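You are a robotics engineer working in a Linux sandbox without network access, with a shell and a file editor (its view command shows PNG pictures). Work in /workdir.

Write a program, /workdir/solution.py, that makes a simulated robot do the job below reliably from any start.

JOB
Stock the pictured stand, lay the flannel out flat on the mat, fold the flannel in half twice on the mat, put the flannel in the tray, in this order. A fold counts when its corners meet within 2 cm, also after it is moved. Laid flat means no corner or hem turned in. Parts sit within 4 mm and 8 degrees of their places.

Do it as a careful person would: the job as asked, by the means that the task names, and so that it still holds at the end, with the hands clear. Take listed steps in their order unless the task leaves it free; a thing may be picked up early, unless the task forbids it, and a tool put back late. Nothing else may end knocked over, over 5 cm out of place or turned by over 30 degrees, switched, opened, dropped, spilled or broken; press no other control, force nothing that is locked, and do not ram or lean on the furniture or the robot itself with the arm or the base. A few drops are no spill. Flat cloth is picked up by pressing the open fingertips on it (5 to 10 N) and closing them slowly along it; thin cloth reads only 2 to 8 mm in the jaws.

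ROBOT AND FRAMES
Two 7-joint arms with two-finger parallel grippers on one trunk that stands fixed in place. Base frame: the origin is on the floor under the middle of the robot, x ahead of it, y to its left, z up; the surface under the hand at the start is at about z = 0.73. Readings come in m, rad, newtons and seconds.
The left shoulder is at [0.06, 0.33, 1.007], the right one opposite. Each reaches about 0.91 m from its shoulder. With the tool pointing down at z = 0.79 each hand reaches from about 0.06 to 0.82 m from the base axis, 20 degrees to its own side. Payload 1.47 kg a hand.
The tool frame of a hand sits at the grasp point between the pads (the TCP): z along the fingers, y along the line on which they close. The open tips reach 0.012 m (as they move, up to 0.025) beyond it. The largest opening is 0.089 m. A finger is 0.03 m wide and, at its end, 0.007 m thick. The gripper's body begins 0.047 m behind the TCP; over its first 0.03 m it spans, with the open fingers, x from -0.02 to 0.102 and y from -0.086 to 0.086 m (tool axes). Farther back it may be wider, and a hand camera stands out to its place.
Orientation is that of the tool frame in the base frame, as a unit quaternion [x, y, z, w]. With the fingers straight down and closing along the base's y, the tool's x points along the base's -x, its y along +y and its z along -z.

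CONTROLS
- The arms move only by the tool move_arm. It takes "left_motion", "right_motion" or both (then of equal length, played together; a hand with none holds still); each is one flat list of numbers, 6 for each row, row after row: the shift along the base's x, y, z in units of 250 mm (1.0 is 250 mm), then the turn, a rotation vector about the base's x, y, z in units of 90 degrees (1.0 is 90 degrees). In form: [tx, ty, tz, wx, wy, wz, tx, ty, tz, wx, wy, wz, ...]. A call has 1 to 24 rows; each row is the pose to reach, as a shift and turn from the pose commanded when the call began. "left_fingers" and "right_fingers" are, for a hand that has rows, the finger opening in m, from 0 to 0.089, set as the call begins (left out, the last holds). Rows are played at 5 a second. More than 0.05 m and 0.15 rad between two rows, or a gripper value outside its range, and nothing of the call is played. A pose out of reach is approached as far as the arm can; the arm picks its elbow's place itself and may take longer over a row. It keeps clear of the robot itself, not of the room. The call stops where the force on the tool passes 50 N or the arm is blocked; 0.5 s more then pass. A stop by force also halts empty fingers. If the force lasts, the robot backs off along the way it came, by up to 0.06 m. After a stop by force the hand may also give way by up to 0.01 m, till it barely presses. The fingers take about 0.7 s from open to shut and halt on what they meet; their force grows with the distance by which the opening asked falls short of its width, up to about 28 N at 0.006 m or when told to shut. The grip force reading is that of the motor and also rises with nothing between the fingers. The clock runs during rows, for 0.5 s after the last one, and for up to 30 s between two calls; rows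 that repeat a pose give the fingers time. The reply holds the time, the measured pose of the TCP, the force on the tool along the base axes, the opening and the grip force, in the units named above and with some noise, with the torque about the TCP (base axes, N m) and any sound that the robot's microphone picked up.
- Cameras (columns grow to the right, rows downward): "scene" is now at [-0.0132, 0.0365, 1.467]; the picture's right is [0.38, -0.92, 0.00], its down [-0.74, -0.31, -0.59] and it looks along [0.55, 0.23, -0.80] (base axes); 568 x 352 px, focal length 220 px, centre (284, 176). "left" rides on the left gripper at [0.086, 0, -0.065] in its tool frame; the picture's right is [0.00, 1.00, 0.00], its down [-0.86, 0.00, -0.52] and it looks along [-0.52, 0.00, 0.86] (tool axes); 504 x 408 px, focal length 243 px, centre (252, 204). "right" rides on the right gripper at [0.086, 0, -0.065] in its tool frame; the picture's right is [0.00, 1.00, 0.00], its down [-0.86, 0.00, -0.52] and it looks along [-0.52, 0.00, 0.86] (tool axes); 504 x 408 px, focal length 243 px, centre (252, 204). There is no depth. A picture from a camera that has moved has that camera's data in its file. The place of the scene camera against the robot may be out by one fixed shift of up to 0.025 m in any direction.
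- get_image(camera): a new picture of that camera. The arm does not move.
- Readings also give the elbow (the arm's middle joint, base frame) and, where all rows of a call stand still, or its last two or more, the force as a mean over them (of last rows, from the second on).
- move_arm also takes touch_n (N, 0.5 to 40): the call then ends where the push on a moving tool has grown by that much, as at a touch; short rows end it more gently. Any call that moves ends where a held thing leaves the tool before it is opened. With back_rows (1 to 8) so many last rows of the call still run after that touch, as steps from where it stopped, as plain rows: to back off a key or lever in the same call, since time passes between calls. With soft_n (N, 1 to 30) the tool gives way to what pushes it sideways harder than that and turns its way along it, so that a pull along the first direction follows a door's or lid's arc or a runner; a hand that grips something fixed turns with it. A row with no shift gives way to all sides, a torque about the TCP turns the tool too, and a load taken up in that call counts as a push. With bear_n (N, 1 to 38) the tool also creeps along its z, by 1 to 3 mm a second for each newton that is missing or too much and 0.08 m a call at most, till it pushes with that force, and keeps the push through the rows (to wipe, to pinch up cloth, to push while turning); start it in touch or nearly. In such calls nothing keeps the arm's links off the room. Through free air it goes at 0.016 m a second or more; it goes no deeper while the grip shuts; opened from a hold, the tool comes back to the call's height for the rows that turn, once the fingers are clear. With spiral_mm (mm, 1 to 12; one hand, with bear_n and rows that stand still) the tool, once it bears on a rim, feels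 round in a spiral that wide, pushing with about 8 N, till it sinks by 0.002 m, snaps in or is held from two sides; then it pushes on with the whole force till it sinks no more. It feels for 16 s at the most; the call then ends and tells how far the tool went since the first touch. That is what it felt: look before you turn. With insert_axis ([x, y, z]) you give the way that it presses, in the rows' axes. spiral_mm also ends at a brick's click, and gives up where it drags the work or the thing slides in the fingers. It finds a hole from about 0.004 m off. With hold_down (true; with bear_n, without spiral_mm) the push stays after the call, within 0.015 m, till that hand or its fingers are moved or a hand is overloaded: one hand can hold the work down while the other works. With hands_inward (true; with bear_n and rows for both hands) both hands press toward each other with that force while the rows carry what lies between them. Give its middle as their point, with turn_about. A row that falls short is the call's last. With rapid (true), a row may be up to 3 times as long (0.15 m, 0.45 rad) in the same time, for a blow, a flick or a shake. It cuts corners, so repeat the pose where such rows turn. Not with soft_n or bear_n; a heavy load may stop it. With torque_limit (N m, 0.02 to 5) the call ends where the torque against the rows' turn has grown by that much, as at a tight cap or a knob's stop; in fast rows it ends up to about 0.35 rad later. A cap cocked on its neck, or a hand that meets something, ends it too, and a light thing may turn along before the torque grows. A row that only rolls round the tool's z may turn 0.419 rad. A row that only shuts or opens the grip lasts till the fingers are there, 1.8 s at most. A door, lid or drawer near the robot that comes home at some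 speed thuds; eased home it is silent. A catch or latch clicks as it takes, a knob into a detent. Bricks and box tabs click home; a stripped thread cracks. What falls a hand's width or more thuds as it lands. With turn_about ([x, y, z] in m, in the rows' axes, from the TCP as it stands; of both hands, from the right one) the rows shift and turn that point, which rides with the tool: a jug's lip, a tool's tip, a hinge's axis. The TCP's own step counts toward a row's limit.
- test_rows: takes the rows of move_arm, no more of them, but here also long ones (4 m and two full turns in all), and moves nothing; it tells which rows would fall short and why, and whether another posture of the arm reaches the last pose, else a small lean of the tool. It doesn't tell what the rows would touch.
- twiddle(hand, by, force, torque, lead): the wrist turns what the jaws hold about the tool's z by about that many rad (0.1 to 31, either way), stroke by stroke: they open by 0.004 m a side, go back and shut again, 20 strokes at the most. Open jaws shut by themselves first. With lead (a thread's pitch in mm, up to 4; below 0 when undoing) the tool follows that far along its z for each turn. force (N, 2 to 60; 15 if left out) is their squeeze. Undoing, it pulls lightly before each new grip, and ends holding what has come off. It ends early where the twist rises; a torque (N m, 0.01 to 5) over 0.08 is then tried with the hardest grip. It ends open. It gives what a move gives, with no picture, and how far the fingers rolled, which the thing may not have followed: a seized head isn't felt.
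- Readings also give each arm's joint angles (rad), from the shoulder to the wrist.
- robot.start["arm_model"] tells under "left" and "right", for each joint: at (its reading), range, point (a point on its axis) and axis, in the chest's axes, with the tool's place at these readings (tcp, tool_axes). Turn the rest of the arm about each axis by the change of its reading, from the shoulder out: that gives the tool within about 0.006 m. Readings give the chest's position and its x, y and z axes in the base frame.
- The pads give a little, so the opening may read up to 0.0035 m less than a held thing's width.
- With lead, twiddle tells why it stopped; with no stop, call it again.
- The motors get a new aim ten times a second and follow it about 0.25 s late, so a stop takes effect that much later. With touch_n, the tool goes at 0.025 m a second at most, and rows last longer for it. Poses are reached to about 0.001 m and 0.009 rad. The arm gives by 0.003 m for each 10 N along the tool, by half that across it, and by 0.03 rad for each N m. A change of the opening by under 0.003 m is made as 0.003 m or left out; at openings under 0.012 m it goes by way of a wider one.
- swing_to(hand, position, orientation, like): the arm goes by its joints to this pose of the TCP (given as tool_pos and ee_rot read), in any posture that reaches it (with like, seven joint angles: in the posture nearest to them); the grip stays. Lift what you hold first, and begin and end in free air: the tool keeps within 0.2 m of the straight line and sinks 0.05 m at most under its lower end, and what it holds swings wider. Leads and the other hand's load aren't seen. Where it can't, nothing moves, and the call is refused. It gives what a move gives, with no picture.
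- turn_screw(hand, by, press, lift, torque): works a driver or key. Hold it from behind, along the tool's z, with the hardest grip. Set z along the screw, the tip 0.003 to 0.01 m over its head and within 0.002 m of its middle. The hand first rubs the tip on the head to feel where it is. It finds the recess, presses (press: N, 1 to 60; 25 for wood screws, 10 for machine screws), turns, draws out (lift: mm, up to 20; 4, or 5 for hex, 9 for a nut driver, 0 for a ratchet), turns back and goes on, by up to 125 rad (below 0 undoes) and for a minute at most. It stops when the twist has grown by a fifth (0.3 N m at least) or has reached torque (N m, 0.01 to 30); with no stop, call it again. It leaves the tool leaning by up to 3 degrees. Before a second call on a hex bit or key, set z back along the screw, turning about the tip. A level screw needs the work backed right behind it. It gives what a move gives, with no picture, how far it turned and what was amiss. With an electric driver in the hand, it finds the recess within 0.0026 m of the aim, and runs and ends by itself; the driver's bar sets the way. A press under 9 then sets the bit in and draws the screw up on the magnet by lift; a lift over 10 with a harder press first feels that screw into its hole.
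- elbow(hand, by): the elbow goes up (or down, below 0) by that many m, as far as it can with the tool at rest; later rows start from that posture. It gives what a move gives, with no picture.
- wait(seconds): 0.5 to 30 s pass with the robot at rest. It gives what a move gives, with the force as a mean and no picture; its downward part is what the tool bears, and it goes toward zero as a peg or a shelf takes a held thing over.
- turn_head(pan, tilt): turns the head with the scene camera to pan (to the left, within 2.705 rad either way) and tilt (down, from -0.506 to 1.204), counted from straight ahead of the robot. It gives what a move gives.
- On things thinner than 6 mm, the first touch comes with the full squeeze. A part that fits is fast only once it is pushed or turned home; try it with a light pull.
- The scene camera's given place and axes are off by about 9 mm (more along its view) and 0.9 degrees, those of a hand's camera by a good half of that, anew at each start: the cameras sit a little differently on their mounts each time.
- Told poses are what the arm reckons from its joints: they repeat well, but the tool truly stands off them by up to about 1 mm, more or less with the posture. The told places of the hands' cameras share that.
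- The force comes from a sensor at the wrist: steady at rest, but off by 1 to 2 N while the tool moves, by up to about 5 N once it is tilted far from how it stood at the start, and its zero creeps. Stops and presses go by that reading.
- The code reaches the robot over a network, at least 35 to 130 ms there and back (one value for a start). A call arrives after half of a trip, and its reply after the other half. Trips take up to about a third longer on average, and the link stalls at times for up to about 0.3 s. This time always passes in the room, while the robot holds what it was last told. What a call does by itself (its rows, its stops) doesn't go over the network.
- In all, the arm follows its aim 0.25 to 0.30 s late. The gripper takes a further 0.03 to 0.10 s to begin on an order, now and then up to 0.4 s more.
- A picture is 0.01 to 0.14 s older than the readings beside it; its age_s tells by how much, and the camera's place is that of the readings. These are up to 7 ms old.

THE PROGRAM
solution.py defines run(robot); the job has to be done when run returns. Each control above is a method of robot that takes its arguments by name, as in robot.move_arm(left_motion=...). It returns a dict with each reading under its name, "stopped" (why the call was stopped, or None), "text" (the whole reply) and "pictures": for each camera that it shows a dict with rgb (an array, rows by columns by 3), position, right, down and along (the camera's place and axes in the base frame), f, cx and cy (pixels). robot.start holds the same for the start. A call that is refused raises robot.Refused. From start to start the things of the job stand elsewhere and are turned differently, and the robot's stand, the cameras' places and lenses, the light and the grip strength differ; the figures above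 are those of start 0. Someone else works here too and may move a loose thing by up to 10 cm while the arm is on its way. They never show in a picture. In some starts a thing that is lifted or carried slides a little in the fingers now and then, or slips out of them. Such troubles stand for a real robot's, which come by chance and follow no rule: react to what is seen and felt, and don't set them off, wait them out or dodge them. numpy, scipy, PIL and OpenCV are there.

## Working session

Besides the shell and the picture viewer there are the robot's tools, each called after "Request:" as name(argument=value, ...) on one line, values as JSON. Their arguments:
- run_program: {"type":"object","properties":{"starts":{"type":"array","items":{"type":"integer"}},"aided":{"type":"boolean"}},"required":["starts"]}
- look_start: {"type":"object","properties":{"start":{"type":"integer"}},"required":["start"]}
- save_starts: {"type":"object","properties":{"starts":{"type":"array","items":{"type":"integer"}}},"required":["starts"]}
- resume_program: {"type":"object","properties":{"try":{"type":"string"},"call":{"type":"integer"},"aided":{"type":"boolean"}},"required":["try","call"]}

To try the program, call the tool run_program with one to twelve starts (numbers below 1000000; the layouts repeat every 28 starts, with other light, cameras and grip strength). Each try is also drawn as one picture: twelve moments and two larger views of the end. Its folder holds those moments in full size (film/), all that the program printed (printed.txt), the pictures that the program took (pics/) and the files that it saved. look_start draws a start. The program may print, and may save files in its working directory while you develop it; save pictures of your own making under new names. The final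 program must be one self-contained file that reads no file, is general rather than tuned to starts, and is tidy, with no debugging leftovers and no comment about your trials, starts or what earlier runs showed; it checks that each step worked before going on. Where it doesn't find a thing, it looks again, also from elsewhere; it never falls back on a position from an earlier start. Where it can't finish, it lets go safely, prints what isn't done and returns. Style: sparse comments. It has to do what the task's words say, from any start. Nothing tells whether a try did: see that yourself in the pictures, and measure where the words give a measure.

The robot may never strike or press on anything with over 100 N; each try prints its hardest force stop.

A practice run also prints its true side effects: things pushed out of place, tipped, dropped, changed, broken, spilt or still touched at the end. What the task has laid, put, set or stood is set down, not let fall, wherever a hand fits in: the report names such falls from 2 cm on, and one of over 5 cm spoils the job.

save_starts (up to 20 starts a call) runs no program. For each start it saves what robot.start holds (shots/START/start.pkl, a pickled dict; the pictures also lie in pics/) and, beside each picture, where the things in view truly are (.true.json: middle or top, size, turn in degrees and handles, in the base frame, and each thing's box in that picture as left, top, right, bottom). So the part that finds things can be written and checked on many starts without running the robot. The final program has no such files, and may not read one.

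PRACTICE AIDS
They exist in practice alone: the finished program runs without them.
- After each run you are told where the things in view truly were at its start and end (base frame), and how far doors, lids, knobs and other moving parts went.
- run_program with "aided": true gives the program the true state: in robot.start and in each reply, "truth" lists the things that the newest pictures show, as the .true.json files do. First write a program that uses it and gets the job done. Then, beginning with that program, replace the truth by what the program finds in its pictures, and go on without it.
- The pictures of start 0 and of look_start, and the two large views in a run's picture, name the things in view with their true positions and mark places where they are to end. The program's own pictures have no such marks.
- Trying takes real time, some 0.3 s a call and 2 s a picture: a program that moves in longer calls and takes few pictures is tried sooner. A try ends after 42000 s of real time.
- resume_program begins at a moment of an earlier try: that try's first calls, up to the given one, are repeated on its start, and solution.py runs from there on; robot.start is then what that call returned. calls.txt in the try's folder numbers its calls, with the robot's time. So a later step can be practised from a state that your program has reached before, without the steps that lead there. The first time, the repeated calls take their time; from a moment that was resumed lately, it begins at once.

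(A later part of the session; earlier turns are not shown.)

```bash
cd /workdir; cat src/40_outline.py src/45_room.py src/90_main.py
```

```text
# ---------------------------------------------------------------- seeing the flannel

Tip = namedtuple("Tip", "p index angle ways")


def purple(view):
    """Above 0 where a pixel has the flannel's colour, or the pinkish white to which glare bleaches it."""
    _, red, green = view.tones.transpose(2, 0, 1)
    glare = view.smooth[..., ::2].min(2)
    pale = (glare > 245) & (glare > view.smooth[..., 1] + 4)
    bleached = pale | ndimage.binary_dilation(ndimage.binary_opening(pale, iterations=2), iterations=12, mask=glare > 245)
    return np.where(bleached, 0.2, np.minimum(red - green - 0.4, 3 * np.minimum(-green - 0.1, red + 0.03)))


def crossing(first, second):
    """Where the lines through two runs of points cross."""
    normals = [np.linalg.svd(points - points.mean(0))[2][1] for points in (first, second)]
    return np.linalg.lstsq(normals, [normal @ points.mean(0) for normal, points in zip(normals, (first, second))], rcond=None)[0]


class Outline:
    """The flannel's outline on the table as one picture shows it, counter-clockwise."""
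    STEP = 0.002

    def __init__(self, view, middle, size, height):
        self.view, self.plan = view, Plan(middle, size, 0.0012, TABLE + height)
        image, seen = self.plan.draw(view, purple(view))
        labels, count = ndimage.label(ndimage.binary_opening((image > 0) & seen, iterations=1))
        sizes = np.bincount(labels.ravel(), minlength=2)[1:]
        self.mask = ndimage.binary_fill_holes(labels == np.argmax(sizes) + 1)
        self.area, self.tips = self.mask.sum() * self.plan.cell ** 2, []
        self.found = self.whole = self.area > 0.0008
        if self.found:
            self.trace(cv2.distanceTransform(np.pad(seen[1:-1, 1:-1], 1).astype(np.uint8), cv2.DIST_L2, 3) * self.plan.cell)

    def trace(self, margin):
        pixels = max(cv2.findContours(self.mask.astype(np.uint8), cv2.RETR_EXTERNAL, cv2.CHAIN_APPROX_NONE)[0], key=len)[:, 0]
        points = ndimage.gaussian_filter1d(self.plan.place(pixels), 1.0, axis=0, mode="wrap")
        points = points if cv2.contourArea(points.astype(np.float32), True) > 0 else points[::-1]
        run = vec(0, np.cumsum(norm(np.roll(points, -1, 0) - points)))
        self.points = np.column_stack([np.interp(np.arange(0, run[-1], self.STEP), run, vec(column, column[0])) for column in points.T])
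        self.inside = self.plan.places[self.mask][::7]
        self.middle = self.inside.mean(0)
        open_view = sample(margin, self.plan.pixel(self.points)[None])[0] > 0.005
        self.whole, self.seen = open_view.all(), open_view
        ahead, behind = (np.roll(self.points, -k, 0) - self.points for k in (14, -14))
        angles = (angle_of(behind.T) - angle_of(ahead.T)) % (2 * PI)
        sharpest = (angles == ndimage.minimum_filter1d(angles, 15, mode="wrap")) & ndimage.minimum_filter1d(open_view, 15, mode="wrap")
        self.tips = [self.tip_at(index, angles[index]) for index in np.flatnonzero(sharpest & (angles < 2.5))]

    def tip_at(self, index, angle):
        legs = {side: self.points[(index + side * np.arange(3, 18)) % len(self.points)] for side in (1, -1)}
        p, sharp = self.points[index], crossing(*legs.values())
        p = sharp if norm(sharp - p) < 0.005 else p
        return Tip(p, index, angle, {side: unit(leg[6:].mean(0) - p) for side, leg in legs.items()})

    def covers(self, place):
        return sample(self.mask.astype(np.uint8), self.plan.pixel(place)[None, None])[0, 0] > 0

    @cached_property
    def box(self):
        """The corners of the smallest rectangle round the outline: near left, near right, far right, far left."""
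        corners = cv2.boxPoints(cv2.minAreaRect(self.points.astype(np.float32))).astype(float)
        corners = corners[np.argsort(angle_of((corners - self.middle).T))]
        return np.roll(corners, -np.argmax([unit(corners[k] - corners[(k + 1) % 4]) @ heading(1.4) for k in range(4)]), 0)

    @cached_property
    def corners(self):
        return np.array([self.tip_at(np.argmin(norm(self.points - corner)), PI / 2).p for corner in self.box])

    @property
    def size(self):
        """The width and the length of that rectangle, as the robot faces it."""
        return norm(self.box[1:3] - self.box[:2])

    def unevenness(self):
        """By how much the outline falls short of the flat flannel's, in m."""
        sides, diagonals = norm(np.roll(self.corners, -1, 0) - self.corners), norm(self.corners[:2] - self.corners[2:])
        return max(SIDE - sides.min(), 1.414 * SIDE - diagonals.mean(), SIDE - self.area / SIDE)

    def beside(self, side, shares):
        """The points of the outline at these shares of the way along a side: 0 near, 1 right, 2 far, 3 left."""
        start, end = self.box[side % 4], self.box[(side + 1) % 4]
        return self.points[[np.argmin(norm(self.points - start - share * (end - start))) for share in shares]]

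    @cached_property
    def frame(self):
        """Where the lines of the four sides cross."""
        sides = [self.beside(side, np.linspace(0.1, 0.9, 25)) for side in range(4)]
        return np.array([crossing(sides[k - 1], sides[k]) for k in range(4)])

    def shear(self):
        """By how much the right side is ahead of the left one, either way."""
        return np.ptp(norm(self.frame[:2] - self.frame[2:])) / 1.414

    def bluntness(self):
        """How much is missing of each corner."""
        return np.array([((corner - self.points) @ unit(corner - self.middle)).min() for corner in self.frame])

    def midline(self, side):
        """The points of a side and of the opposite one that lie halfway between the other two."""
        shares = np.linspace(0.08, 0.24, 9)
        inner = np.array([(self.beside(side + 1, run) + self.beside(side + 3, 1 - run)).mean(0) / 2 for run in (shares, 1 - shares)])
        way = unit(inner[1] - inner[0])
        return np.array([inner[0] + way * ((self.beside(side + k, (0.45, 0.5, 0.55)).mean(0) - inner[0]) @ way) for k in (0, 2)])

    def crease_ends(self):
        """The ends of the near side, left and right; stray corners further back do not shift them."""
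        near, shares = self.beside(0, np.linspace(0.1, 0.9, 25)), np.linspace(0.1, 0.35, 12)
        along = np.linalg.svd(near - near.mean(0))[2][0]
        return np.array([near.mean(0) + along * ((side.mean(0) - near.mean(0)) @ along) for side in (self.beside(3, 1 - shares), self.beside(1, shares))])

    def curl(self, corner, view):
        """About how high a corner stands: by that much it seems to stick out in a low view from over the cloth."""
        low = Outline(view, corner, 0.34, self.plan.z - TABLE)
        points = low.points[low.seen] if low.found else np.zeros((0, 2))
        beyond = np.array([-cv2.pointPolygonTest(self.points.astype(np.float32), tuple(point), True) for point in points])
        tip, hems = beyond[norm(points - corner) < 0.035], beyond[np.abs(norm(points - corner) - 0.09) < 0.03]
        return tip.max() - np.median(hems) if len(tip) and len(hems) else 0.0

    def is_folded(self, width, length, leeway):
        """Whether it is a rectangle of this size; layers that do not meet make it larger and leave its corners empty."""
        excess = self.size - [width, length] - 0.002
        return bool((np.abs(excess) < 0.0095 + leeway).all() and self.area > (0.962 - 4 * leeway) * self.size.prod())

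    def open_side(self):
        """The ends of the side at which a strip or a packet unfolds; none if it is neither."""
        return self.box[1:3] if self.is_folded(SIDE / 2, SIDE, 0.035) else self.box[2:] if self.is_folded(SIDE / 2, SIDE / 2, 0.025) else []

    def outermost(self, place, way):
        """The point of the outline near a place that sticks out most along a way."""
        offsets = self.points - place
        return self.points[np.argmax(offsets @ way - 8 * norm(offsets) ** 2)]

    def unmoved(self, views):
        """Whether new pictures show each side of the outline where it was."""
        ahead = np.roll(self.points, -4, 0) - np.roll(self.points, 4, 0)
        inward = 0.008 * left_of(ahead.T).T / norm(ahead)[:, None]
        seen, agrees = np.zeros((2, len(ahead)), bool)
        for view in views:
            inner, outer = (view.project(np.insert(self.points + side * inward, 2, self.plan.z, 1)) for side in (1, -1))
            shown = view.shows(inner) & view.shows(outer)
            seen |= shown
            agrees |= shown & (sample(purple(view), inner[None])[0] > 0) & (sample(purple(view), outer[None])[0] < 0)
        sides = [seen & (inward @ unit(a - b) > 0.006) for a, b in zip(self.box, np.roll(self.box, 1, 0))]
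        dbg("unmoved", [(side.sum(), agrees[side].sum()) for side in sides])
        return all(agrees[side].mean() > 0.4 for side in sides if side.sum() > 20)

    def tip_near(self, place, into):
        """The nearest tip from which the cloth lies the way into; None if there is none."""
        tips = [tip for tip in self.tips if norm(tip.p - place) < 0.03 and tip.angle < 2.2 and unit(tip.ways[1] + tip.ways[-1]) @ unit(into) > 0.6]
        return min(tips, key=lambda tip: norm(tip.p - place)).p if tips else None

    def hems(self):
        """Pairs of tips that may be the two ends of a hem, the likeliest first, each with a cost."""
        found, count, spread = [], len(self.points), rises(self.area / SIDE ** 2, 0.35, 0.7)
        for a, b in itertools.permutations(self.tips, 2):
            length = norm(b.p - a.p)
            if (b.index - a.index) % count < 0.55 * count and 0.1 < length < SIDE + 0.02:
                outside = np.mean((self.inside - a.p) @ left_of(unit(b.p - a.p)) < -0.004)
                blunt = sum(2 * rises(tip.angle, 1.7, 2.5) + 0.8 * abs(tip.angle - 0.6 - spread) for tip in (a, b))
                found.append((blunt + 14 * outside + abs(SIDE - length) * (4 + 14 * spread) + 25 * max(0, 0.16 - length), a, b))
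        return sorted(found, key=lambda hem: hem[0])


# ---------------------------------------------------------------- making room on the mat

def footprint(thing):
    return thing.point(grid(np.linspace(-1, 1, 9), np.linspace(-1, 1, 9), [0]) * thing.shape.size / 2)


def shifted(thing, shift, turn):
    return Thing(thing.shape, thing.p + vec(shift, 0), turned(turn) * thing.rot)


def tray_heading(tray):
    """The one of the tray's two ways along which the wrists can lay the flannel in."""
    return wrap(tray.yaw, -0.25, PI / 2)


class Clearer:
    """Slides the tray and the leaflet off the mat, by less than would put them out of place."""
    MOST_SHIFT = 0.042

    def __init__(self, bench):
        self.bench, self.rig = bench, bench.rig

    def find_tray(self):
        bench, place = self.bench, self.bench[TRAY].p
        for attempt in range(4):
            views = [bench.view_of("right", place, 0.33 + 0.03 * attempt, yaw - attempt, 0.15) for yaw in (-1.6, -0.5)[:1 + (attempt > 0)]]
            tray = find_level(TRAY, views, place, np.arange(0, PI / 2, 0.04))
            dbg("tray", tray.score, against_truth(tray))
            if tray.score > 0.4 and norm(tray.p - place) < 0.04:
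                return bench.note(tray)
            place = tray.p if tray.score > 0.3 else place
        return bench[TRAY]

    def check_leaflet(self, goal):
        bench, front = self.bench, goal.point([-0.12, 0, 0])[:2]
        bench.park("right")
        leaflet = find_leaflet([bench.view_of("left", front + [0, y], 0.34, -PI / 2, 0.1) for y in (-0.08, 0.08)], goal)
        dbg("leaflet", leaflet.score, against_truth(leaflet), leaflet.p, leaflet.yaw, "goal", goal.p, goal.yaw)
        if leaflet.score > 0.2:
            bench.note(leaflet)

    def tray_goal(self, tray):
        """Where the tray is least in the way and well turned; None if it is good enough where it is."""
        def cost(place):
            hull = footprint(place)
            crowding = max(0, self.bench[MAT].inset(hull).max()) + max(0, 0.01 - self.bench[LEAFLET].distance(hull).min())
            return crowding + 0.2 * max(0, abs(tray_heading(place) + 0.25) - 0.4)

        goals = [(shifted(tray, (0, -shift), turn), 0.1 * shift + 0.01 * abs(turn))
                 for shift, turn in grid(np.linspace(0, self.MOST_SHIFT, 5), np.linspace(-0.4, 0.4, 17))]
        goal = min(goals, key=lambda option: cost(option[0]) + option[1])[0]
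        return goal if cost(goal) < cost(tray) - 0.012 else None

    def slide_tray(self, tray, goal):
        """Takes the tray by its rim and slides it."""
        rig, bench, options = self.rig, self.bench, []
        for side, flip in grid(np.arange(4) * PI / 2, (-PI / 2, PI / 2)):
            rim = vec(heading(side) * (TRAY.size[0] / 2 - 0.003), -0.001)
            yaw = wrap(tray.yaw + side + flip, azimuth("right", tray.point(rim)) - PI)
            poses = [Pose.by_point(place.point(rim), yaw + wrap(place.yaw - tray.yaw)) for place in (tray, goal)]
            if all(within_reach("right", pose) and bench.hand_room(pose, 0.04, 0, skip=[TRAY]) > 0 for pose in poses):
                options.append((heading(tray.yaw + side) @ [0.3, 1] + 0.1 * abs(yaw - rig.aim["right"].yaw), poses))
        if not options:
            return
        start, end = min(options, key=lambda option: option[0])[1]
        if not bench.travel("right", start.moved(0.04 * UP), fingers=0.035):
            return
        seen = fit(tray, [rig.look("right")], (6, 4, 3, 2), LEVEL)
        dbg("tray again", seen.score, seen.p - tray.p, "goal", goal.p - tray.p, goal.yaw - tray.yaw)
        if seen.score > 0.3 and norm(seen.p - tray.p) < 0.008 and rig.go("right", start, step=0.005, rest=1, touch_n=6):
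            rig.stay("right", 2, fingers=0.014)
            rig.stay("right", 2, fingers=0)
            dbg("tray grip", rig.gap("right"), rig.force("right"))
            if rig.gap("right") > 0.001:
                rig.go("right", end, step=0.004, rest=2, touch_n=15)
            dbg("tray slid", rig.gap("right"), rig.force("right"), rig.pose("right").p - end.p)
            rig.stay("right", 3, fingers=0.03)
        rig.go("right", rig.pose("right").moved(0.05 * UP), step=0.02, rest=1)

    def pusher(self, hand, start, end):
        """Poses before and after a push on the leaflet's front in which only the fingertips touch it."""
        bench, way = self.bench, heading(self.bench[LEAFLET].yaw)
        body = hand_points(0.0, 0.0)[hand_points(0.0, 0.0)[:, 2] < -0.03]
        for lean, turn in sorted(grid((0.2, 0.35, 0.5), np.arange(-1.6, 1.7, 0.4)), key=lambda pair: pair[0] + 0.2 * abs(pair[1])):
            yaw = wrap(angle_of(way) + turn, azimuth(hand, start) - PI)
            tips = vec(way, 0) * (0.015 * abs(np.cos(turn)) + 0.007 * abs(np.sin(turn)))
            before, touching, after = (Pose.by_point(place - tips, yaw, lean * way) for place in (start - vec(0.02 * way, 0), start, end))
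            if within_reach(hand, before) and within_reach(hand, after) and bench.room(touching.point(body)) > 0:
                return before, after
        return None

    def push_leaflet(self):
        """Pushes the leaflet back with the fingertips of both hands, low on its front; the end that juts out is pushed further."""
        rig, bench, leaflet = self.rig, self.bench, self.bench[LEAFLET]
        if bench[MAT].inset(footprint(leaflet)).max() < 0.003:
            return
        for lever in (0.18, 0.155, 0.13):
            turn = np.clip(-leaflet.yaw, -0.75 * lever, 0.75 * lever)
            goal = shifted(leaflet, 0.04 * heading(leaflet.yaw + turn / 2), turn)
            sides = (lever, -0.13) if turn < 0 else (0.13, -lever)
            pushes = {hand: self.pusher(hand, leaflet.point([-0.0855, side, -0.1025]), goal.point([-0.08, side, -0.1025]))
                      for hand, side in zip(HANDS, sides)}
            if all(pushes.values()):
                break
        dbg("pushes", [push and (push[0].p, push[0].yaw, push[0].lean) for push in pushes.values()])
        if all(pushes.values()) and all(bench.travel(hand, pushes[hand][0], fingers=0) for hand in HANDS):
            rig.move({hand: [pushes[hand][1]] for hand in HANDS}, step=0.004, rest=1, touch_n=18)
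            dbg("pushed", rig.now["stopped"], rig.force("left"), rig.force("right"))
            rig.move({hand: [rig.aim[hand].moved([-0.03, 0, 0.08])] for hand in HANDS}, step=0.02)
            self.check_leaflet(goal)

    def run(self):
        self.bench.park("left")
        for _ in range(2):
            tray = self.find_tray()
            goal = self.tray_goal(tray)
            if goal is None:
                break
            self.slide_tray(tray, goal)
            after = self.find_tray()
            if norm(after.p - tray.p) > 0.004 or abs(wrap(after.yaw - tray.yaw, 0, PI / 2)) > 0.05:
                break
        self.push_leaflet()


# ---------------------------------------------------------------- the job

def run(robot):
    bench = Bench(Rig(robot))
    try:
        bench.survey()
    except Exception as trouble:
        print(f"Neither the stand nor the flannel is done: {trouble}.")
        return
    for worker, undone in ((Stocker(bench), "The stand is not fully stocked"), (Folder(bench), "The flannel is not folded and in the tray")):
        try:
            worker.run()
        except Exception as trouble:
            print(f"{undone}: {trouble}.")
            dbg(__import__("traceback").format_exc()[-900:])
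            bench.bumps = 0
            with contextlib.suppress(Trouble, robot.Refused):
                worker.let_go()
    with contextlib.suppress(Trouble, robot.Refused):
        for hand in HANDS:
            bench.park(hand)
```

```bash
cd /workdir; cat src/10_core.py src/28_bench.py
```

```text
"""Stocks the polishing stand, then spreads the flannel, folds it twice and lays it in the tray."""
import contextlib
import copy
import itertools
from collections import namedtuple
from functools import cached_property, lru_cache

import cv2
import numpy as np
from scipy import ndimage
from scipy.optimize import least_squares
from scipy.spatial import cKDTree
from scipy.spatial.transform import Rotation as Rot

PI = np.pi
UP = np.array([0.0, 0.0, 1.0])
TABLE = 0.73
BOARD_TOP = TABLE + 0.01
TRAY_FLOOR = TABLE + 0.004
SIDE = 0.335
OPEN = 0.089
HANDS = ("left", "right")
SHOULDER = {"left": np.array([0.06, 0.33, 1.007]), "right": np.array([0.06, -0.33, 1.007])}
CAMERA_MOUNT = np.array([0.086, 0.0, -0.065])
CAMERA_AXES = np.array([[0, 1, 0], [-0.855, 0, -0.519], [-0.519, 0, 0.855]]).T
POINTING_DOWN = Rot.from_quat([0, 1, 0, 0])


class Trouble(Exception):
    """A step could not be done."""


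def vec(*parts):
    return np.hstack(parts).astype(float)


def norm(v):
    return np.linalg.norm(v, axis=-1)


def unit(v):
    return np.asarray(v, float) / max(np.linalg.norm(v), 1e-9)


def heading(angle):
    return np.array([np.cos(angle), np.sin(angle)])


def angle_of(v):
    return np.arctan2(v[1], v[0])


def left_of(v):
    return np.array([-v[1], v[0]])


def wrap(angle, about=0.0, period=2 * PI):
    return (angle - about + period / 2) % period - period / 2 + about


def turned(yaw):
    return Rot.from_rotvec(yaw * UP)


def rises(values, low, high):
    return np.clip((values - low) / (high - low), 0, 1)


def grid(*axes):
    return np.array(list(itertools.product(*axes)), float)


# ---------------------------------------------------------------- the hands

def tip_reach(gap):
    """How far the fingertips stand beyond the TCP; they swing on an arc."""
    return float(np.interp(gap, [0, 0.02, 0.035, 0.05, 0.07, OPEN], [0.0255, 0.0257, 0.025, 0.0235, 0.019, 0.012]))


def finger_points(gap, side, reach):
    return np.vstack([grid((-0.015, 0, 0.015), side * (gap / 2 + vec(0, 0.007 + 0.45 * back)), [reach - back])
                      for back in np.linspace(0, reach + 0.047, 7)])


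@lru_cache(maxsize=None)
def hand_points(gap, shut_to):
    """Points all over a hand whose fingers close from one opening to another."""
    body = grid(np.linspace(-0.02, 0.02, 3), np.linspace(-0.086, 0.086, 9), (-0.047, -0.077))
    camera = grid(np.linspace(0.04, 0.102, 4), np.linspace(-0.03, 0.03, 4), (-0.047, -0.09))
    wrist = np.array([vec((0.052 if z < 0.2 else 0.06) * heading(a), -z) for a in np.arange(12) * PI / 6 for z in np.arange(0.09, 0.42, 0.04)])
    return np.vstack([body, camera, wrist] + [finger_points(gap, side, tip_reach(shut_to)) for side in (-1, 1)])


class Pose:
    """A tool pose: place, yaw (not wrapped) and lean (the level way in which the fingers point, in rad)."""

    def __init__(self, p, yaw, lean=(0.0, 0.0)):
        self.p, self.yaw, self.lean = np.array(p, float), float(yaw), np.array(lean, float)

    @staticmethod
    def of(p, rot, near_yaw):
        z = rot.apply(UP)
        lean = unit(z[:2]) * np.arctan2(norm(z[:2]), -z[2])
        x = (Pose.tilt(lean).inv() * rot).apply([1, 0, 0])
        return Pose(p, wrap(angle_of(-x), near_yaw), lean)

    @staticmethod
    def tilt(lean):
        return Rot.from_rotvec([lean[1], -lean[0], 0.0])

    @staticmethod
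    def by_point(place, yaw, lean=(0.0, 0.0), point=(0.0, 0.0, 0.0255)):
        """The pose that brings a point of the tool (the shut fingertips, if none is named) to a place."""
        pose = Pose(place, yaw, lean)
        return pose.moved(-pose.rot.apply(point))

    @cached_property
    def rot(self):
        return Pose.tilt(self.lean) * turned(self.yaw) * POINTING_DOWN

    def point(self, local):
        return self.p + self.rot.apply(local)

    def moved(self, shift):
        return Pose(self.p + shift, self.yaw, self.lean)

    def at_height(self, z):
        return Pose(vec(self.p[:2], z), self.yaw, self.lean)

    def backed(self, distance):
        return Pose(self.point(-distance * UP), self.yaw, self.lean)

    def toward(self, other, share):
        return Pose(self.p + share * (other.p - self.p), self.yaw + share * (other.yaw - self.yaw),
                    self.lean + share * (other.lean - self.lean))


def azimuth(hand, p):
    return angle_of(np.asarray(p)[:2] - SHOULDER[hand][:2])


def wrist_slack(hand, pose):
    """How far the last joint is from its end stop, in rad; the stop is where the camera faces the shoulder."""
    turn = pose.yaw - azimuth(hand, pose.point([0, 0, -0.25]))
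    return min(-0.09 - turn, turn + 6.19)


def reach_slack(hand, pose):
    """How much farther the arm could stretch, in m."""
    axis = pose.rot.apply(UP)
    flange = pose.p - 0.247 * axis - SHOULDER[hand]
    across = flange - axis * (flange @ axis)
    return 0.64 - norm(flange - 0.076 * unit(across))


def within_reach(hand, pose):
    return wrist_slack(hand, pose) > 0.3 and reach_slack(hand, pose) > 0.005


def other_hand(hand):
    return HANDS[hand == "left"]


def apart(first, second):
    """The room between the two hands at these poses."""
    a, b = (pose.point(hand_points(0.05, 0)) for pose in (first, second))
    return cKDTree(a).query(b)[0].min()


def viewpoint(target, height, yaw, slant=0.0):
    """The pose whose camera is height above the target and sees it clear of the fingers, slant off the plumb line."""
    ahead = heading(yaw)
    eye = vec(np.asarray(target)[:2] - ahead * height * np.tan(slant), TABLE + height)
    return Pose.by_point(eye, yaw, ahead * (slant - 0.3), CAMERA_MOUNT)


class Rig:
    """The robot, with the poses last commanded and the corrections of the hand cameras' mounts."""

    def __init__(self, robot):
        self.robot, self.now, self.sounds = robot, robot.start, ""
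        self.aim = {hand: self.pose(hand) for hand in HANDS}
        self.mount = {hand: np.zeros(6) for hand in HANDS}

    def pose(self, hand):
        p, wrist = np.array(self.now[hand + "_tool_pos"]), self.now[hand + "_joint angles"][6]
        near_yaw = azimuth(hand, p) - PI + (wrist if hand == "left" else -wrist)
        return Pose.of(p, Rot.from_quat(self.now[hand + "_ee_rot"]), near_yaw)

    def force(self, hand):
        return np.array(self.now.get(hand + "_mean force", self.now[hand + "_wrist_force"]))

    def gap(self, hand):
        return self.now[hand + "_finger_gap"]

    def bumped(self):
        return "leant on" in self.now["text"] or "was blocked" in self.now["text"]

    def rows(self, hand, poses):
        start = self.aim[hand]
        back = start.rot.inv()
        return [float(x) for q in poses for x in vec((q.p - start.p) / 0.25, (q.rot * back).as_rotvec() / (PI / 2))]

    def play(self, tracks, fingers=None, **options):
        """Plays a pose a row for each hand. Returns whether all rows ran to their end."""
        count = len(next(iter(tracks.values())))
        for first in range(0, count, 24):
            part = {hand: track[first:first + 24] for hand, track in tracks.items()}
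            call = {hand + "_motion": self.rows(hand, poses) for hand, poses in part.items()}
            if fingers is not None and first == 0:
                call.update({hand + "_fingers": float(np.clip(fingers, 0, OPEN)) for hand in part})
            self.now = self.robot.move_arm(**call, **options)
            self.sounds += "".join(text for text in self.now["text"].splitlines() if text.startswith("heard"))
            whole = not self.now["stopped"] and "out of reach" not in self.now["text"]
            for hand, poses in part.items():
                rested = len(poses) > 1 and poses[-1] is poses[-2] and norm(self.force(hand)) < 2.5
                self.aim[hand] = poses[-1] if whole and not options and not rested else self.pose(hand)
            if not whole:
                return False
        return True

    def tracks(self, routes, step, rest):
        """Cuts routes (waypoints for each hand, None to stay) into rows of at most step metres."""
        tracks = {hand: [self.aim[hand]] for hand in routes}
        for goals in zip(*routes.values()):
            legs = [(track[-1], goal or track[-1]) for track, goal in zip(tracks.values(), goals)]
            size = max(max(norm(b.p - a.p) / step, np.hypot(b.yaw - a.yaw, norm(b.lean - a.lean)) / 0.13) for a, b in legs)
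            count = max(1, int(np.ceil(size)))
            for track, (a, b) in zip(tracks.values(), legs):
                track += [a.toward(b, (k + 1) / count) for k in range(count)]
        return {hand: track[1:] + track[-1:] * rest for hand, track in tracks.items()}

    def move(self, routes, step=0.04, fingers=None, rest=0, **options):
        return self.play(self.tracks(routes, step, rest), fingers, **options)

    def go(self, hand, *route, **options):
        return self.move({hand: route}, **options)

    def stay(self, hands, rows=1, fingers=None, **options):
        hands = [hands] if isinstance(hands, str) else hands
        return self.play({hand: [self.aim[hand]] * rows for hand in hands}, fingers, **options)

    def settle(self, hand, pose, step=0.02):
        """Goes to a pose and works off what the arm misses it by."""
        for _ in range(3):
            if not self.go(hand, pose, step=step, rest=2):
                return False
            there = self.pose(hand)
            if norm(there.p - pose.p) < 0.0004 and (there.rot * pose.rot.inv()).magnitude() < 0.005:
                break
        return True

    def can_play(self, routes):
        """Asks the robot whether the arms could follow these routes."""
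        tracks = self.tracks(routes, 0.2, 0)
        count = len(next(iter(tracks.values())))
        picks = np.unique(np.linspace(0, count - 1, min(count, 24)).round().astype(int))
        reply = self.robot.test_rows(**{hand + "_motion": self.rows(hand, [track[k] for k in picks])
                                        for hand, track in tracks.items()})
        return "every row is in reach" in reply["text"]

    def swing(self, hand, pose):
        """Goes to a pose in free air by the joints, ending with the elbow up."""
        sign, bearing = (-1 if hand == "left" else 1), azimuth(hand, pose.p)
        like = [sign * bearing, 0.0, 0.0, 1.8, 0.0, 1.3, -sign * (pose.yaw - bearing + PI)]
        try:
            self.now = self.robot.swing_to(hand=hand, position=pose.p.tolist(), orientation=pose.rot.as_quat().tolist(),
                                           like=[float(angle) for angle in like])
        except self.robot.Refused:
            return False
        self.aim[hand] = pose
        return self.stay(hand, 2)

    def move_elbow(self, hand, by):
        with contextlib.suppress(self.robot.Refused):
            self.now = self.robot.elbow(hand=hand, by=by)
        dbg("elbow", hand, self.now[hand + "_elbow"], self.now[hand + "_joint angles"])

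    def raise_elbow(self, hand):
        """Gets an elbow that has sunk toward the other arm out of its way."""
        aside = left_of(heading(azimuth(hand, self.aim[hand].p))) @ (self.now[hand + "_elbow"] - SHOULDER[hand])[:2]
        if aside * np.sign(SHOULDER[hand][1]) < -0.05:
            self.move_elbow(hand, 0.1)

    def look(self, hand):
        picture = self.robot.get_image(camera=hand)["pictures"][hand]
        return View(picture, self.mount[hand], self.gap(hand))


# ---------------------------------------------------------------- the work bench

class Bench:
    """What is known to stand on the table, and moves that keep clear of it."""

    def __init__(self, rig):
        self.rig, self.things, self.bumps = rig, {}, 0
        self.wall, self.lowest = np.inf, TABLE

    def __getitem__(self, shape):
        return self.things[shape]

    def note(self, thing):
        self.things[thing.shape] = thing
        return thing

    def room(self, points, skip=(), floor=TABLE + 0.001):
        """How far points keep from all things but those skipped, beyond the berth that each needs."""
        rooms = [thing.distance(points).min() - shape.berth for shape, thing in self.things.items() if shape not in skip and shape is not MAT]
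        sill = 0.055 * (points[:, 2] > TABLE + 0.3)
        return min(rooms + [points[:, 2].min() - floor, self.wall - (points[:, 1] + sill).max()])

    def hand_room(self, pose, gap=OPEN, shut_to=None, **options):
        return self.room(pose.point(hand_points(round(gap, 3), round(gap if shut_to is None else shut_to, 3))), **options)

    def support(self, place):
        return BOARD_TOP if self[BOARD].inset(place)[0] > 0 else TRAY_FLOOR if self[TRAY].inset(place)[0] > 0 else TABLE

    def route(self, hand, goal, load=None):
        """The lowest clear way up, over and down to a goal; load is a held thing in the tool's frame."""
        start, gap, skip = self.rig.aim[hand], self.rig.gap(hand), [load.shape] if load else []
        points = np.vstack([hand_points(round(gap, 2), 0)] + ([load.hull()] if load else []))
        middle, other = start.toward(goal, 0.5), self.rig.aim[other_hand(hand)]
        inner = Pose(vec(0.38, np.clip(middle.p[1], -0.1, 0.55), 0), middle.yaw)
        aside = [Pose(pose.p + 0.14 * unit((pose.p - other.p) * [1, 1, 0]), pose.yaw) for pose in (start, goal)]
        berth = min(0.04, apart(start, other), apart(goal, other)) - 0.008
        for via in ([], [inner], aside):
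            for z in np.arange(max(TABLE + 0.04, self.lowest), TABLE + 0.3, 0.01):
                way = [pose.at_height(max(z, pose.p[2])) for pose in [start] + via + [goal]]
                steps = [a.toward(b, share) for a, b in zip(way, way[1:]) for share in np.linspace(0, 1, 9)]
                if all(self.room(pose.point(points), skip) > (0.006 if load else 0.015) for pose in steps):
                    if all(apart(pose, other) > berth for pose in steps):
                        return way + [goal]
                    break
        return [start.at_height(max(start.p[2], TABLE + 0.2)), goal.at_height(max(goal.p[2], TABLE + 0.2)), goal]

    def travel(self, hand, goal, load=None, fingers=None):
        """Takes a hand to a goal; where the arm's posture is in the way, it swings into a new one up in the air."""
        rig, route = self.rig, self.route(hand, goal, load)
        if not rig.can_play({hand: route}):
            inner = Pose(vec(0.4, np.clip(goal.p[1], -0.1, 0.55), TABLE + 0.2), goal.yaw)
            if not (self.rise(hand) and rig.swing(hand, inner) and rig.can_play({hand: self.route(hand, goal, load)})):
                return False
            route = self.route(hand, goal, load)
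        arrived = rig.go(hand, *route, step=0.03 if load else 0.045, fingers=fingers, rest=2)
        if not arrived and rig.bumped():
            self.back_off(hand)
        return arrived

    def rise(self, hand):
        """Lifts a hand into free air, straight up or else toward the middle of its reach. Returns whether it got there."""
        rig = self.rig
        for attempt in range(4):
            here = rig.aim[hand]
            out = heading(azimuth(hand, here.p)) * np.sign(0.45 - norm((here.p - SHOULDER[hand])[:2]))
            goals = [Pose(vec(here.p[:2] + shift * out, max(here.p[2], TABLE + 0.18)), here.yaw, upright * here.lean)
                     for shift, upright in grid((0, 0.05, 0.1), (1, 0))]
            rig.go(hand, next((goal for goal in goals if rig.can_play({hand: [goal]})), goals[3]), rest=1)
            dbg("rise", hand, rig.pose(hand).p - here.p, rig.now[hand + "_joint angles"])
            if rig.pose(hand).p[2] > TABLE + 0.15:
                return True
            rig.move_elbow(hand, 0.1 if attempt < 2 else -0.1)
        return False

    def back_off(self, hand):
        """Frees an arm that has met something: toward the open middle of the table and upright."""
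        self.bumps += 1
        here = self.rig.pose(hand)
        away = vec(0.05 * unit(vec(0.42, 0.25) - here.p[:2]), 0.01)
        self.rig.go(hand, Pose(here.p + away, here.yaw, here.lean / 2), step=0.01, rest=2)
        if self.bumps > 4:
            raise Trouble("an arm keeps meeting something")

    def park(self, hand):
        pose = Pose((0.36, 0.52, TABLE + 0.22), -1.8) if hand == "left" else Pose((0.33, -0.17, TABLE + 0.22), -1.6)
        if norm(self.rig.aim[hand].p - pose.p) > 0.02:
            self.travel(hand, pose)

    def unwind(self, hand):
        """Brings an arm whose shoulder has wound up back into its plain posture."""
        if abs(self.rig.now[hand + "_joint angles"][2]) > 1.1:
            pose = Pose((0.43, 0.38 if hand == "left" else -0.17, TABLE + 0.24), -1.7)
            dbg("unwind", hand, self.rig.now[hand + "_joint angles"])
            if self.travel(hand, pose):
                self.rig.swing(hand, pose)
            dbg("unwound", hand, self.rig.now[hand + "_joint angles"])

    def view_of(self, hand, target, height, yaw, slant):
        """A picture of a spot, from the wanted side or the nearest one that is free and in reach."""
        for turn, more in sorted(grid(np.arange(-3, 3.1, 0.3), (0, 0.2, 0.4)), key=lambda pair: abs(pair[0]) + 2 * pair[1]):
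            pose = viewpoint(target, height, yaw + turn, slant + more)
            if within_reach(hand, pose) and self.hand_room(pose) > 0.015 and self.travel(hand, pose, fingers=OPEN):
                break
        return self.rig.look(hand)

    def find(self, search, views, hand, place, sure=0.35):
        """Notes what a search of the pictures finds; while that is doubtful, the hand looks again from other sides."""
        for attempt in range(4):
            thing = search(views)
            if thing.score > sure:
                return self.note(thing)
            views = views + [self.view_of(hand, place + 0.07 * heading(2 * attempt + k), 0.4, -0.5 - attempt - k, 0.2) for k in (0, 1.5)]
        raise Trouble(f"the {thing.shape.name} was not found")

    def survey(self):
        """Looks round with both hands, calibrates their cameras and finds everything."""
        rig, pictures = self.rig, {hand: [] for hand in HANDS}
        tours = {"left": [((0.56, 0.56), -0.3, 0.25), ((0.36, 0.58), -0.3, 0.1), ((0.46, 0.6), -1.6, 0.15),
                          ((0.39, 0.58), -3.0, 0.2), ((0.46, 0.6), -4.4, 0.3)],
                 "right": [((0.58, 0.14), 0.15, 0.5), ((0.42, -0.04), -0.3, 0.2), ((0.42, -0.1), -1.6, 0.1),
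                           ((0.36, -0.05), -3.0, 0.2), ((0.44, 0.16), -4.4, 0.45)]}
        rig.move({hand: [rig.aim[hand].at_height(max(rig.aim[hand].p[2], TABLE + 0.28))] for hand in HANDS}, fingers=OPEN)
        for stops in zip(*tours.values()):
            rig.move({hand: [viewpoint(target, 0.37, yaw, slant)] for hand, (target, yaw, slant) in zip(tours, stops)}, rest=2)
            for hand in HANDS:
                pictures[hand].append(rig.look(hand).picture)
        rig.move({"left": [Pose((0.4, 0.56, 1.0), -3.0)], "right": [Pose((0.3, -0.22, 1.0), -3.0)]})
        views = {}
        for hand, middle in (("left", (0.45, 0.5)), ("right", (0.45, 0.0))):
            rig.mount[hand] = calibrate(pictures[hand], middle)
            views[hand] = [View(picture, rig.mount[hand]) for picture in pictures[hand]]
        both = views["left"] + views["right"]
        self.find(find_leaflet, both, "left", vec(0.55, 0.2), 0.2)
        self.find(find_mat, both, "left", vec(0.47, 0.2))
        for shape, hand, place, yaws in ((BOARD, "left", vec(0.45, 0.55), np.arange(-0.5, 0.5, 0.03)),
                                         (TRAY, "right", vec(0.45, -0.08), np.arange(0, PI / 2, 0.04))):
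            self.find(lambda seen: find_level(shape, seen, place, yaws), views[hand], hand, place)
        self.wall = find_wall(views["left"], self[BOARD])
        self.note(find_stand(views["left"], self[BOARD].p + [0.04, 0, 0], 0.66))
        for shape in PARTS:
            self.note(find_part(shape, views["left"], self[BOARD].p, 0.62))
```

```bash
cd /workdir; cat dev/exp_c10.py; cat dev/build.sh; cat dev/lab_q1.py; cat dev/devtools.py
```

```text
_run = run
CAP = {'t': 1400}
class Capped(Spy):
    def __getattr__(s, name):
        if s.last['t'] > CAP['t']: raise Trouble('time cap')
        return Spy.__getattr__(s, name)
_survey = Bench.survey
def _told(bench):
    _survey(bench)
    print(errors(bench), '\nwall', bench.wall - bench[MAT].p[1], bench.rig.mount)
Bench.survey = _told
_stock = Stocker.run
def _stocked(self):
    try:
        _stock(self); print('STOCKED'); builtins.print('stocked t=%.0f' % self.rig.now['t'])
    except Exception as e:
        builtins.print('STOCK FAILED', repr(e)); raise
    finally:
        CAP['t'] = self.rig.now['t'] + 950
Stocker.run = _stocked

def true_state():
    t = TRUTH.get('flannel'); c = np.array(t['own_corners'])
    worst = 1000 * max(norm(a - b) for a in c for b in c)
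    pairs = sorted(1000 * norm(c[i] - c[j]) for i in range(4) for j in range(i))[:2]
    return t, c, worst, pairs
LINE, BASE = [], {}
def mm(v): return ','.join('%d' % round(1000 * x) for x in v)
SHORT = {'lay the flannel out flat': 'flat', 'fold the flannel once': 'fold1', 'fold the flannel again': 'fold2', "bring the flannel's corners together": 'press', 'put the flannel in the tray': 'stow'}
def dbg(*a):
    print(*a)
    if a[0] == 'pinch': LINE.append('g' + ','.join('%.1f' % (1000 * g) for g in a[3]))
    elif str(a[0]).startswith('choose'): LINE.append(a[0][7:10] + ('' if not a[1] else ''.join(p[-1][1:2] for p in a[1])))
    elif str(a[0]).startswith('curl'): LINE.append('c' + a[0][5:])
    elif str(a[0]).startswith('depth'): LINE.append('d' + a[0][6:])
    elif a[0] == 'spot' and a[-1]: LINE.append('TOP')
    elif str(a[0]).startswith('outline'): BASE['size'] = mm(a[1]) + ' f' + a[3][6:]
    elif str(a[0]).startswith('flat '): LINE.append('u%s/s%s/b%d,%d' % (*a[0].split()[1:], a[1][:2].max(), a[1][2:].max()))
    elif a[0] == 'STEP':
        name = SHORT[a[1]]
        if not TRUTH.get('flannel'):
            builtins.print(name, ' '.join(LINE), BASE['size'], '>%d' % a[3], a[4], flush=True); LINE.clear(); return
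        t, c, worst, pairs = true_state()
        if name == 'flat': BASE['order'] = [int(np.argmax(c @ w)) for w in ([1, 1, 0], [-1, 1, 0], [-1, -1, 0], [1, -1, 0])]
        o = BASE['order']; c = c[o]
        text = ('A%.0f x%s y%s' % (worst, mm(c[:, 0] - c[1, 0]), mm(c[:, 1] - c[1, 1])) if worst < 90 else
                'P%.0f,%.0f far%s near%s' % (*pairs, mm((c[0] - c[1])[:2]), mm((c[3] - c[2])[:2])) if pairs[1] < 60 else ''.join(map(str, o)) + ' o%.2f' % t['lies_open'])
        builtins.print(name, ' '.join(LINE), BASE['size'] * (name != 'flat'), text, 'z' + mm(c[:, 2] - TABLE), '>%d' % a[3], a[4], flush=True)
        LINE.clear()
_look = dbg_look
def dbg_look(folder, tag, hands=None):
    if not TRUTH or tag == 'hang' or tag == 'shut' and folder.rig.gap('right') > 0.02: return
    if tag == 'down' or tag == 'shut' and (true_state()[3][1] > 60 or hands == ['left']): return
    _look(folder, tag, ['right'])
    if tag == 'high' and true_state()[2] < 90:
        LINE.append('hang' + mm(folder.tips('right')[2] - true_state()[1][BASE['order'], 2]))
def run(robot):
    spy = Capped(robot)
    _run(spy)
    builtins.print('end t=%.0f' % spy.last['t'])
# variants
VARIANT = {507: 0, 511: 1, 513: 2, 519: 3, 523: 4, 526: 5, 531: 6, 504: 7, 506: 8, 515: 9, 518: 10, 529: 11}.get(START, 0)
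SPARE = 0.022 * (VARIANT % 2)
BODY = (0.142, 0.146)[VARIANT // 2 % 2]
if VARIANT % 3 == 2: Folder.press_crease = lambda self, outline: True
builtins.print('spare', SPARE, 'body', BODY, 'press', VARIANT % 3 != 2)
#!/bin/bash
# build.sh -> final program (dbg lines stripped);  build.sh exp.py -> dev program
cd /workdir
if [ -z "$1" ]; then cat src/*.py | grep -vE '^\s*dbg(_look)?\(' > solution.py; else cat src/*.py dev/devtools.py "$@" > solution.py; fi
python3 -c "import ast;ast.parse(open('solution.py').read())"

def run(robot):
    spy = Spy(robot); rig = Rig(spy); bench = Bench(rig)
    builtins.print(rig.now['left_joint angles'], rig.now['left_elbow'], rig.aim['left'].p)
    builtins.print(bench.rise('left'), rig.now['left_joint angles'], rig.aim['left'].p)
    builtins.print(rig.swing('left', Pose((.4, .38, .93), -1.7)), rig.now['left_joint angles'], rig.aim['left'].p)
# ---- development only
import builtins, os, pickle, time
np.set_printoptions(precision=4, suppress=True, linewidth=200)
START = int(os.getcwd().split('start')[-1].split('_')[0]) if 'start' in os.getcwd() else 0
_log = open('log.txt', 'w') if 'runs' in os.getcwd() else None
def print(*a):
    builtins.print(*a, file=_log, flush=True)
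TRUTH = {}
class Spy:
    """Logs calls and saves pictures."""
    STD = ('tool_pos', 'ee_rot', 'wrist_force', 'moment', 'finger_gap', 'finger_force', 'joint angles', 'elbow:', 'mean force', 'joints allow', 'chest', 'head pan', 'stops so far')
    def __init__(s, robot):
        s.r = robot; s.start = robot.start; s.Refused = robot.Refused; s.n = 0; s.last = robot.start; s.calls = open('trace.txt', 'w')
        TRUTH.update({t['name']: t for t in robot.start.get('truth', [])})
    def __getattr__(s, name):
        def call(**k):
            import sys
            f = sys._getframe(1); chain = []
            while f and len(chain) < 6:
                if f.f_code.co_name not in ('play', 'move', 'go', 'stay', 'look', '<module>', '<dictcomp>', '<listcomp>'): chain.append(f.f_code.co_name)
                if f.f_code.co_name == 'run': break
                f = f.f_back
            r = getattr(s.r, name)(**k); s.n += 1
            TRUTH.update({t['name']: t for t in r.get('truth', [])})
            extra = [l for l in r['text'].split('\n') if not l.startswith('t:') and not any(x in l[:32] for x in s.STD) and l != 'taken']
            if name == 'get_image':
                p = r['pictures'][k['camera']]
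                pickle.dump({**p, 'truth': {t['name']: t for t in r.get('truth', [])}, 'state': {a: b for a, b in s.last.items() if a not in ('pictures', 'truth', 'text')}, 'by': chain}, open('p%03d_%s_%s.pkl' % (s.n, k['camera'], chain[0]), 'wb'))
                line = k['camera']
            elif 't' in r:
                s.last = r
                line = 't=%.1f ' % r['t'] + str({a: b for a, b in k.items() if 'motion' not in a})
                for h in HANDS:
                    if h + '_motion' in k or k.get('hand') == h:
                        line += ' | %s %s F%s g%s/%s J%s' % (h[0], r[h + '_tool_pos'], r.get(h + '_mean force', r[h + '_wrist_force']), r[h + '_finger_gap'], r[h + '_finger_force'], np.round(r[h + '_joint angles'], 1).tolist())
            else: line = ''
            s.calls.write('%d %s %s %s %s\n' % (s.n, '<'.join(chain[:3]), name, line, extra or '')); s.calls.flush()
            if name != 'test_rows' and any(('out of reach' in l or 'passed its limit' in l or 'blocked' in l) for l in extra): print('!!', s.n, chain[:2], str(extra)[:200])
            return r
        return call

NAMES = {'stand': 'polishing stand', 'tin': 'wax tin', 'lid': 'wax tin lid', 'block': 'buffing block', 'rouge': 'rouge bar', 'board': 'polishing board'}
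def against_truth(t):
    T = TRUTH.get(NAMES.get(t.shape.name, t.shape.name))
    if not T: return ''
    return '[%s t%.1f/%d%s]' % (((t.p - T.get('centre', T.get('top'))) * 1000).round(1), np.degrees(t.tilt), T.get('tilt', 0),
                                '' if t.shape.form == 'disc' else ' y%.1f' % wrap(np.degrees(t.yaw) - T['yaw'], 0, 90))
def errors(bench):
    return '\n'.join('%s %.2f %s' % (s.name, t.score, against_truth(t)) for s, t in bench.things.items())
def cloth_truth():
    t = TRUTH.get('flannel')
    if not t: return ''
    c = np.array(t['own_corners']); worst = 1000 * max(norm(a - b) for a in c for b in c)
    pairs = sorted(1000 * norm(c[i] - c[j]) for i in range(4) for j in range(i))[:2]
    return 'open %s top %s %s own %s' % (t['lies_open'], t['top_z'], 'ALL %.0f' % worst if worst < 90 else 'PAIRS %.0f %.0f' % tuple(pairs) if pairs[1] < 60 else '', ' '.join('%d,%d,%d' % tuple(np.round((np.array(c) - [0, 0, .73]) * 1000)) for c in t['own_corners']))
dbg = print
def dbg_look(folder, tag, hands=None):
    if not TRUTH: return
    def call():
        for h in (hands or sorted(folder.holding) or HANDS): folder.rig.look(h)
    call.__code__ = call.__code__.replace(co_name='dbg' + tag)
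    call()
    print(tag, cloth_truth(), [folder.rig.pose(h).point([0, 0, .0255]) for h in sorted(folder.holding)], [folder.rig.gap(h) for h in sorted(folder.holding)])
def corner_truth(p):
    t = TRUTH.get('flannel')
    if not t: return ''
    c = np.array(t['own_corners']); k = np.argmin(norm(c[:, :2] - p))
    return 'c%d%s' % (k, np.round((c[k] - vec(p, TABLE)) * 1000).astype(int).tolist())
```

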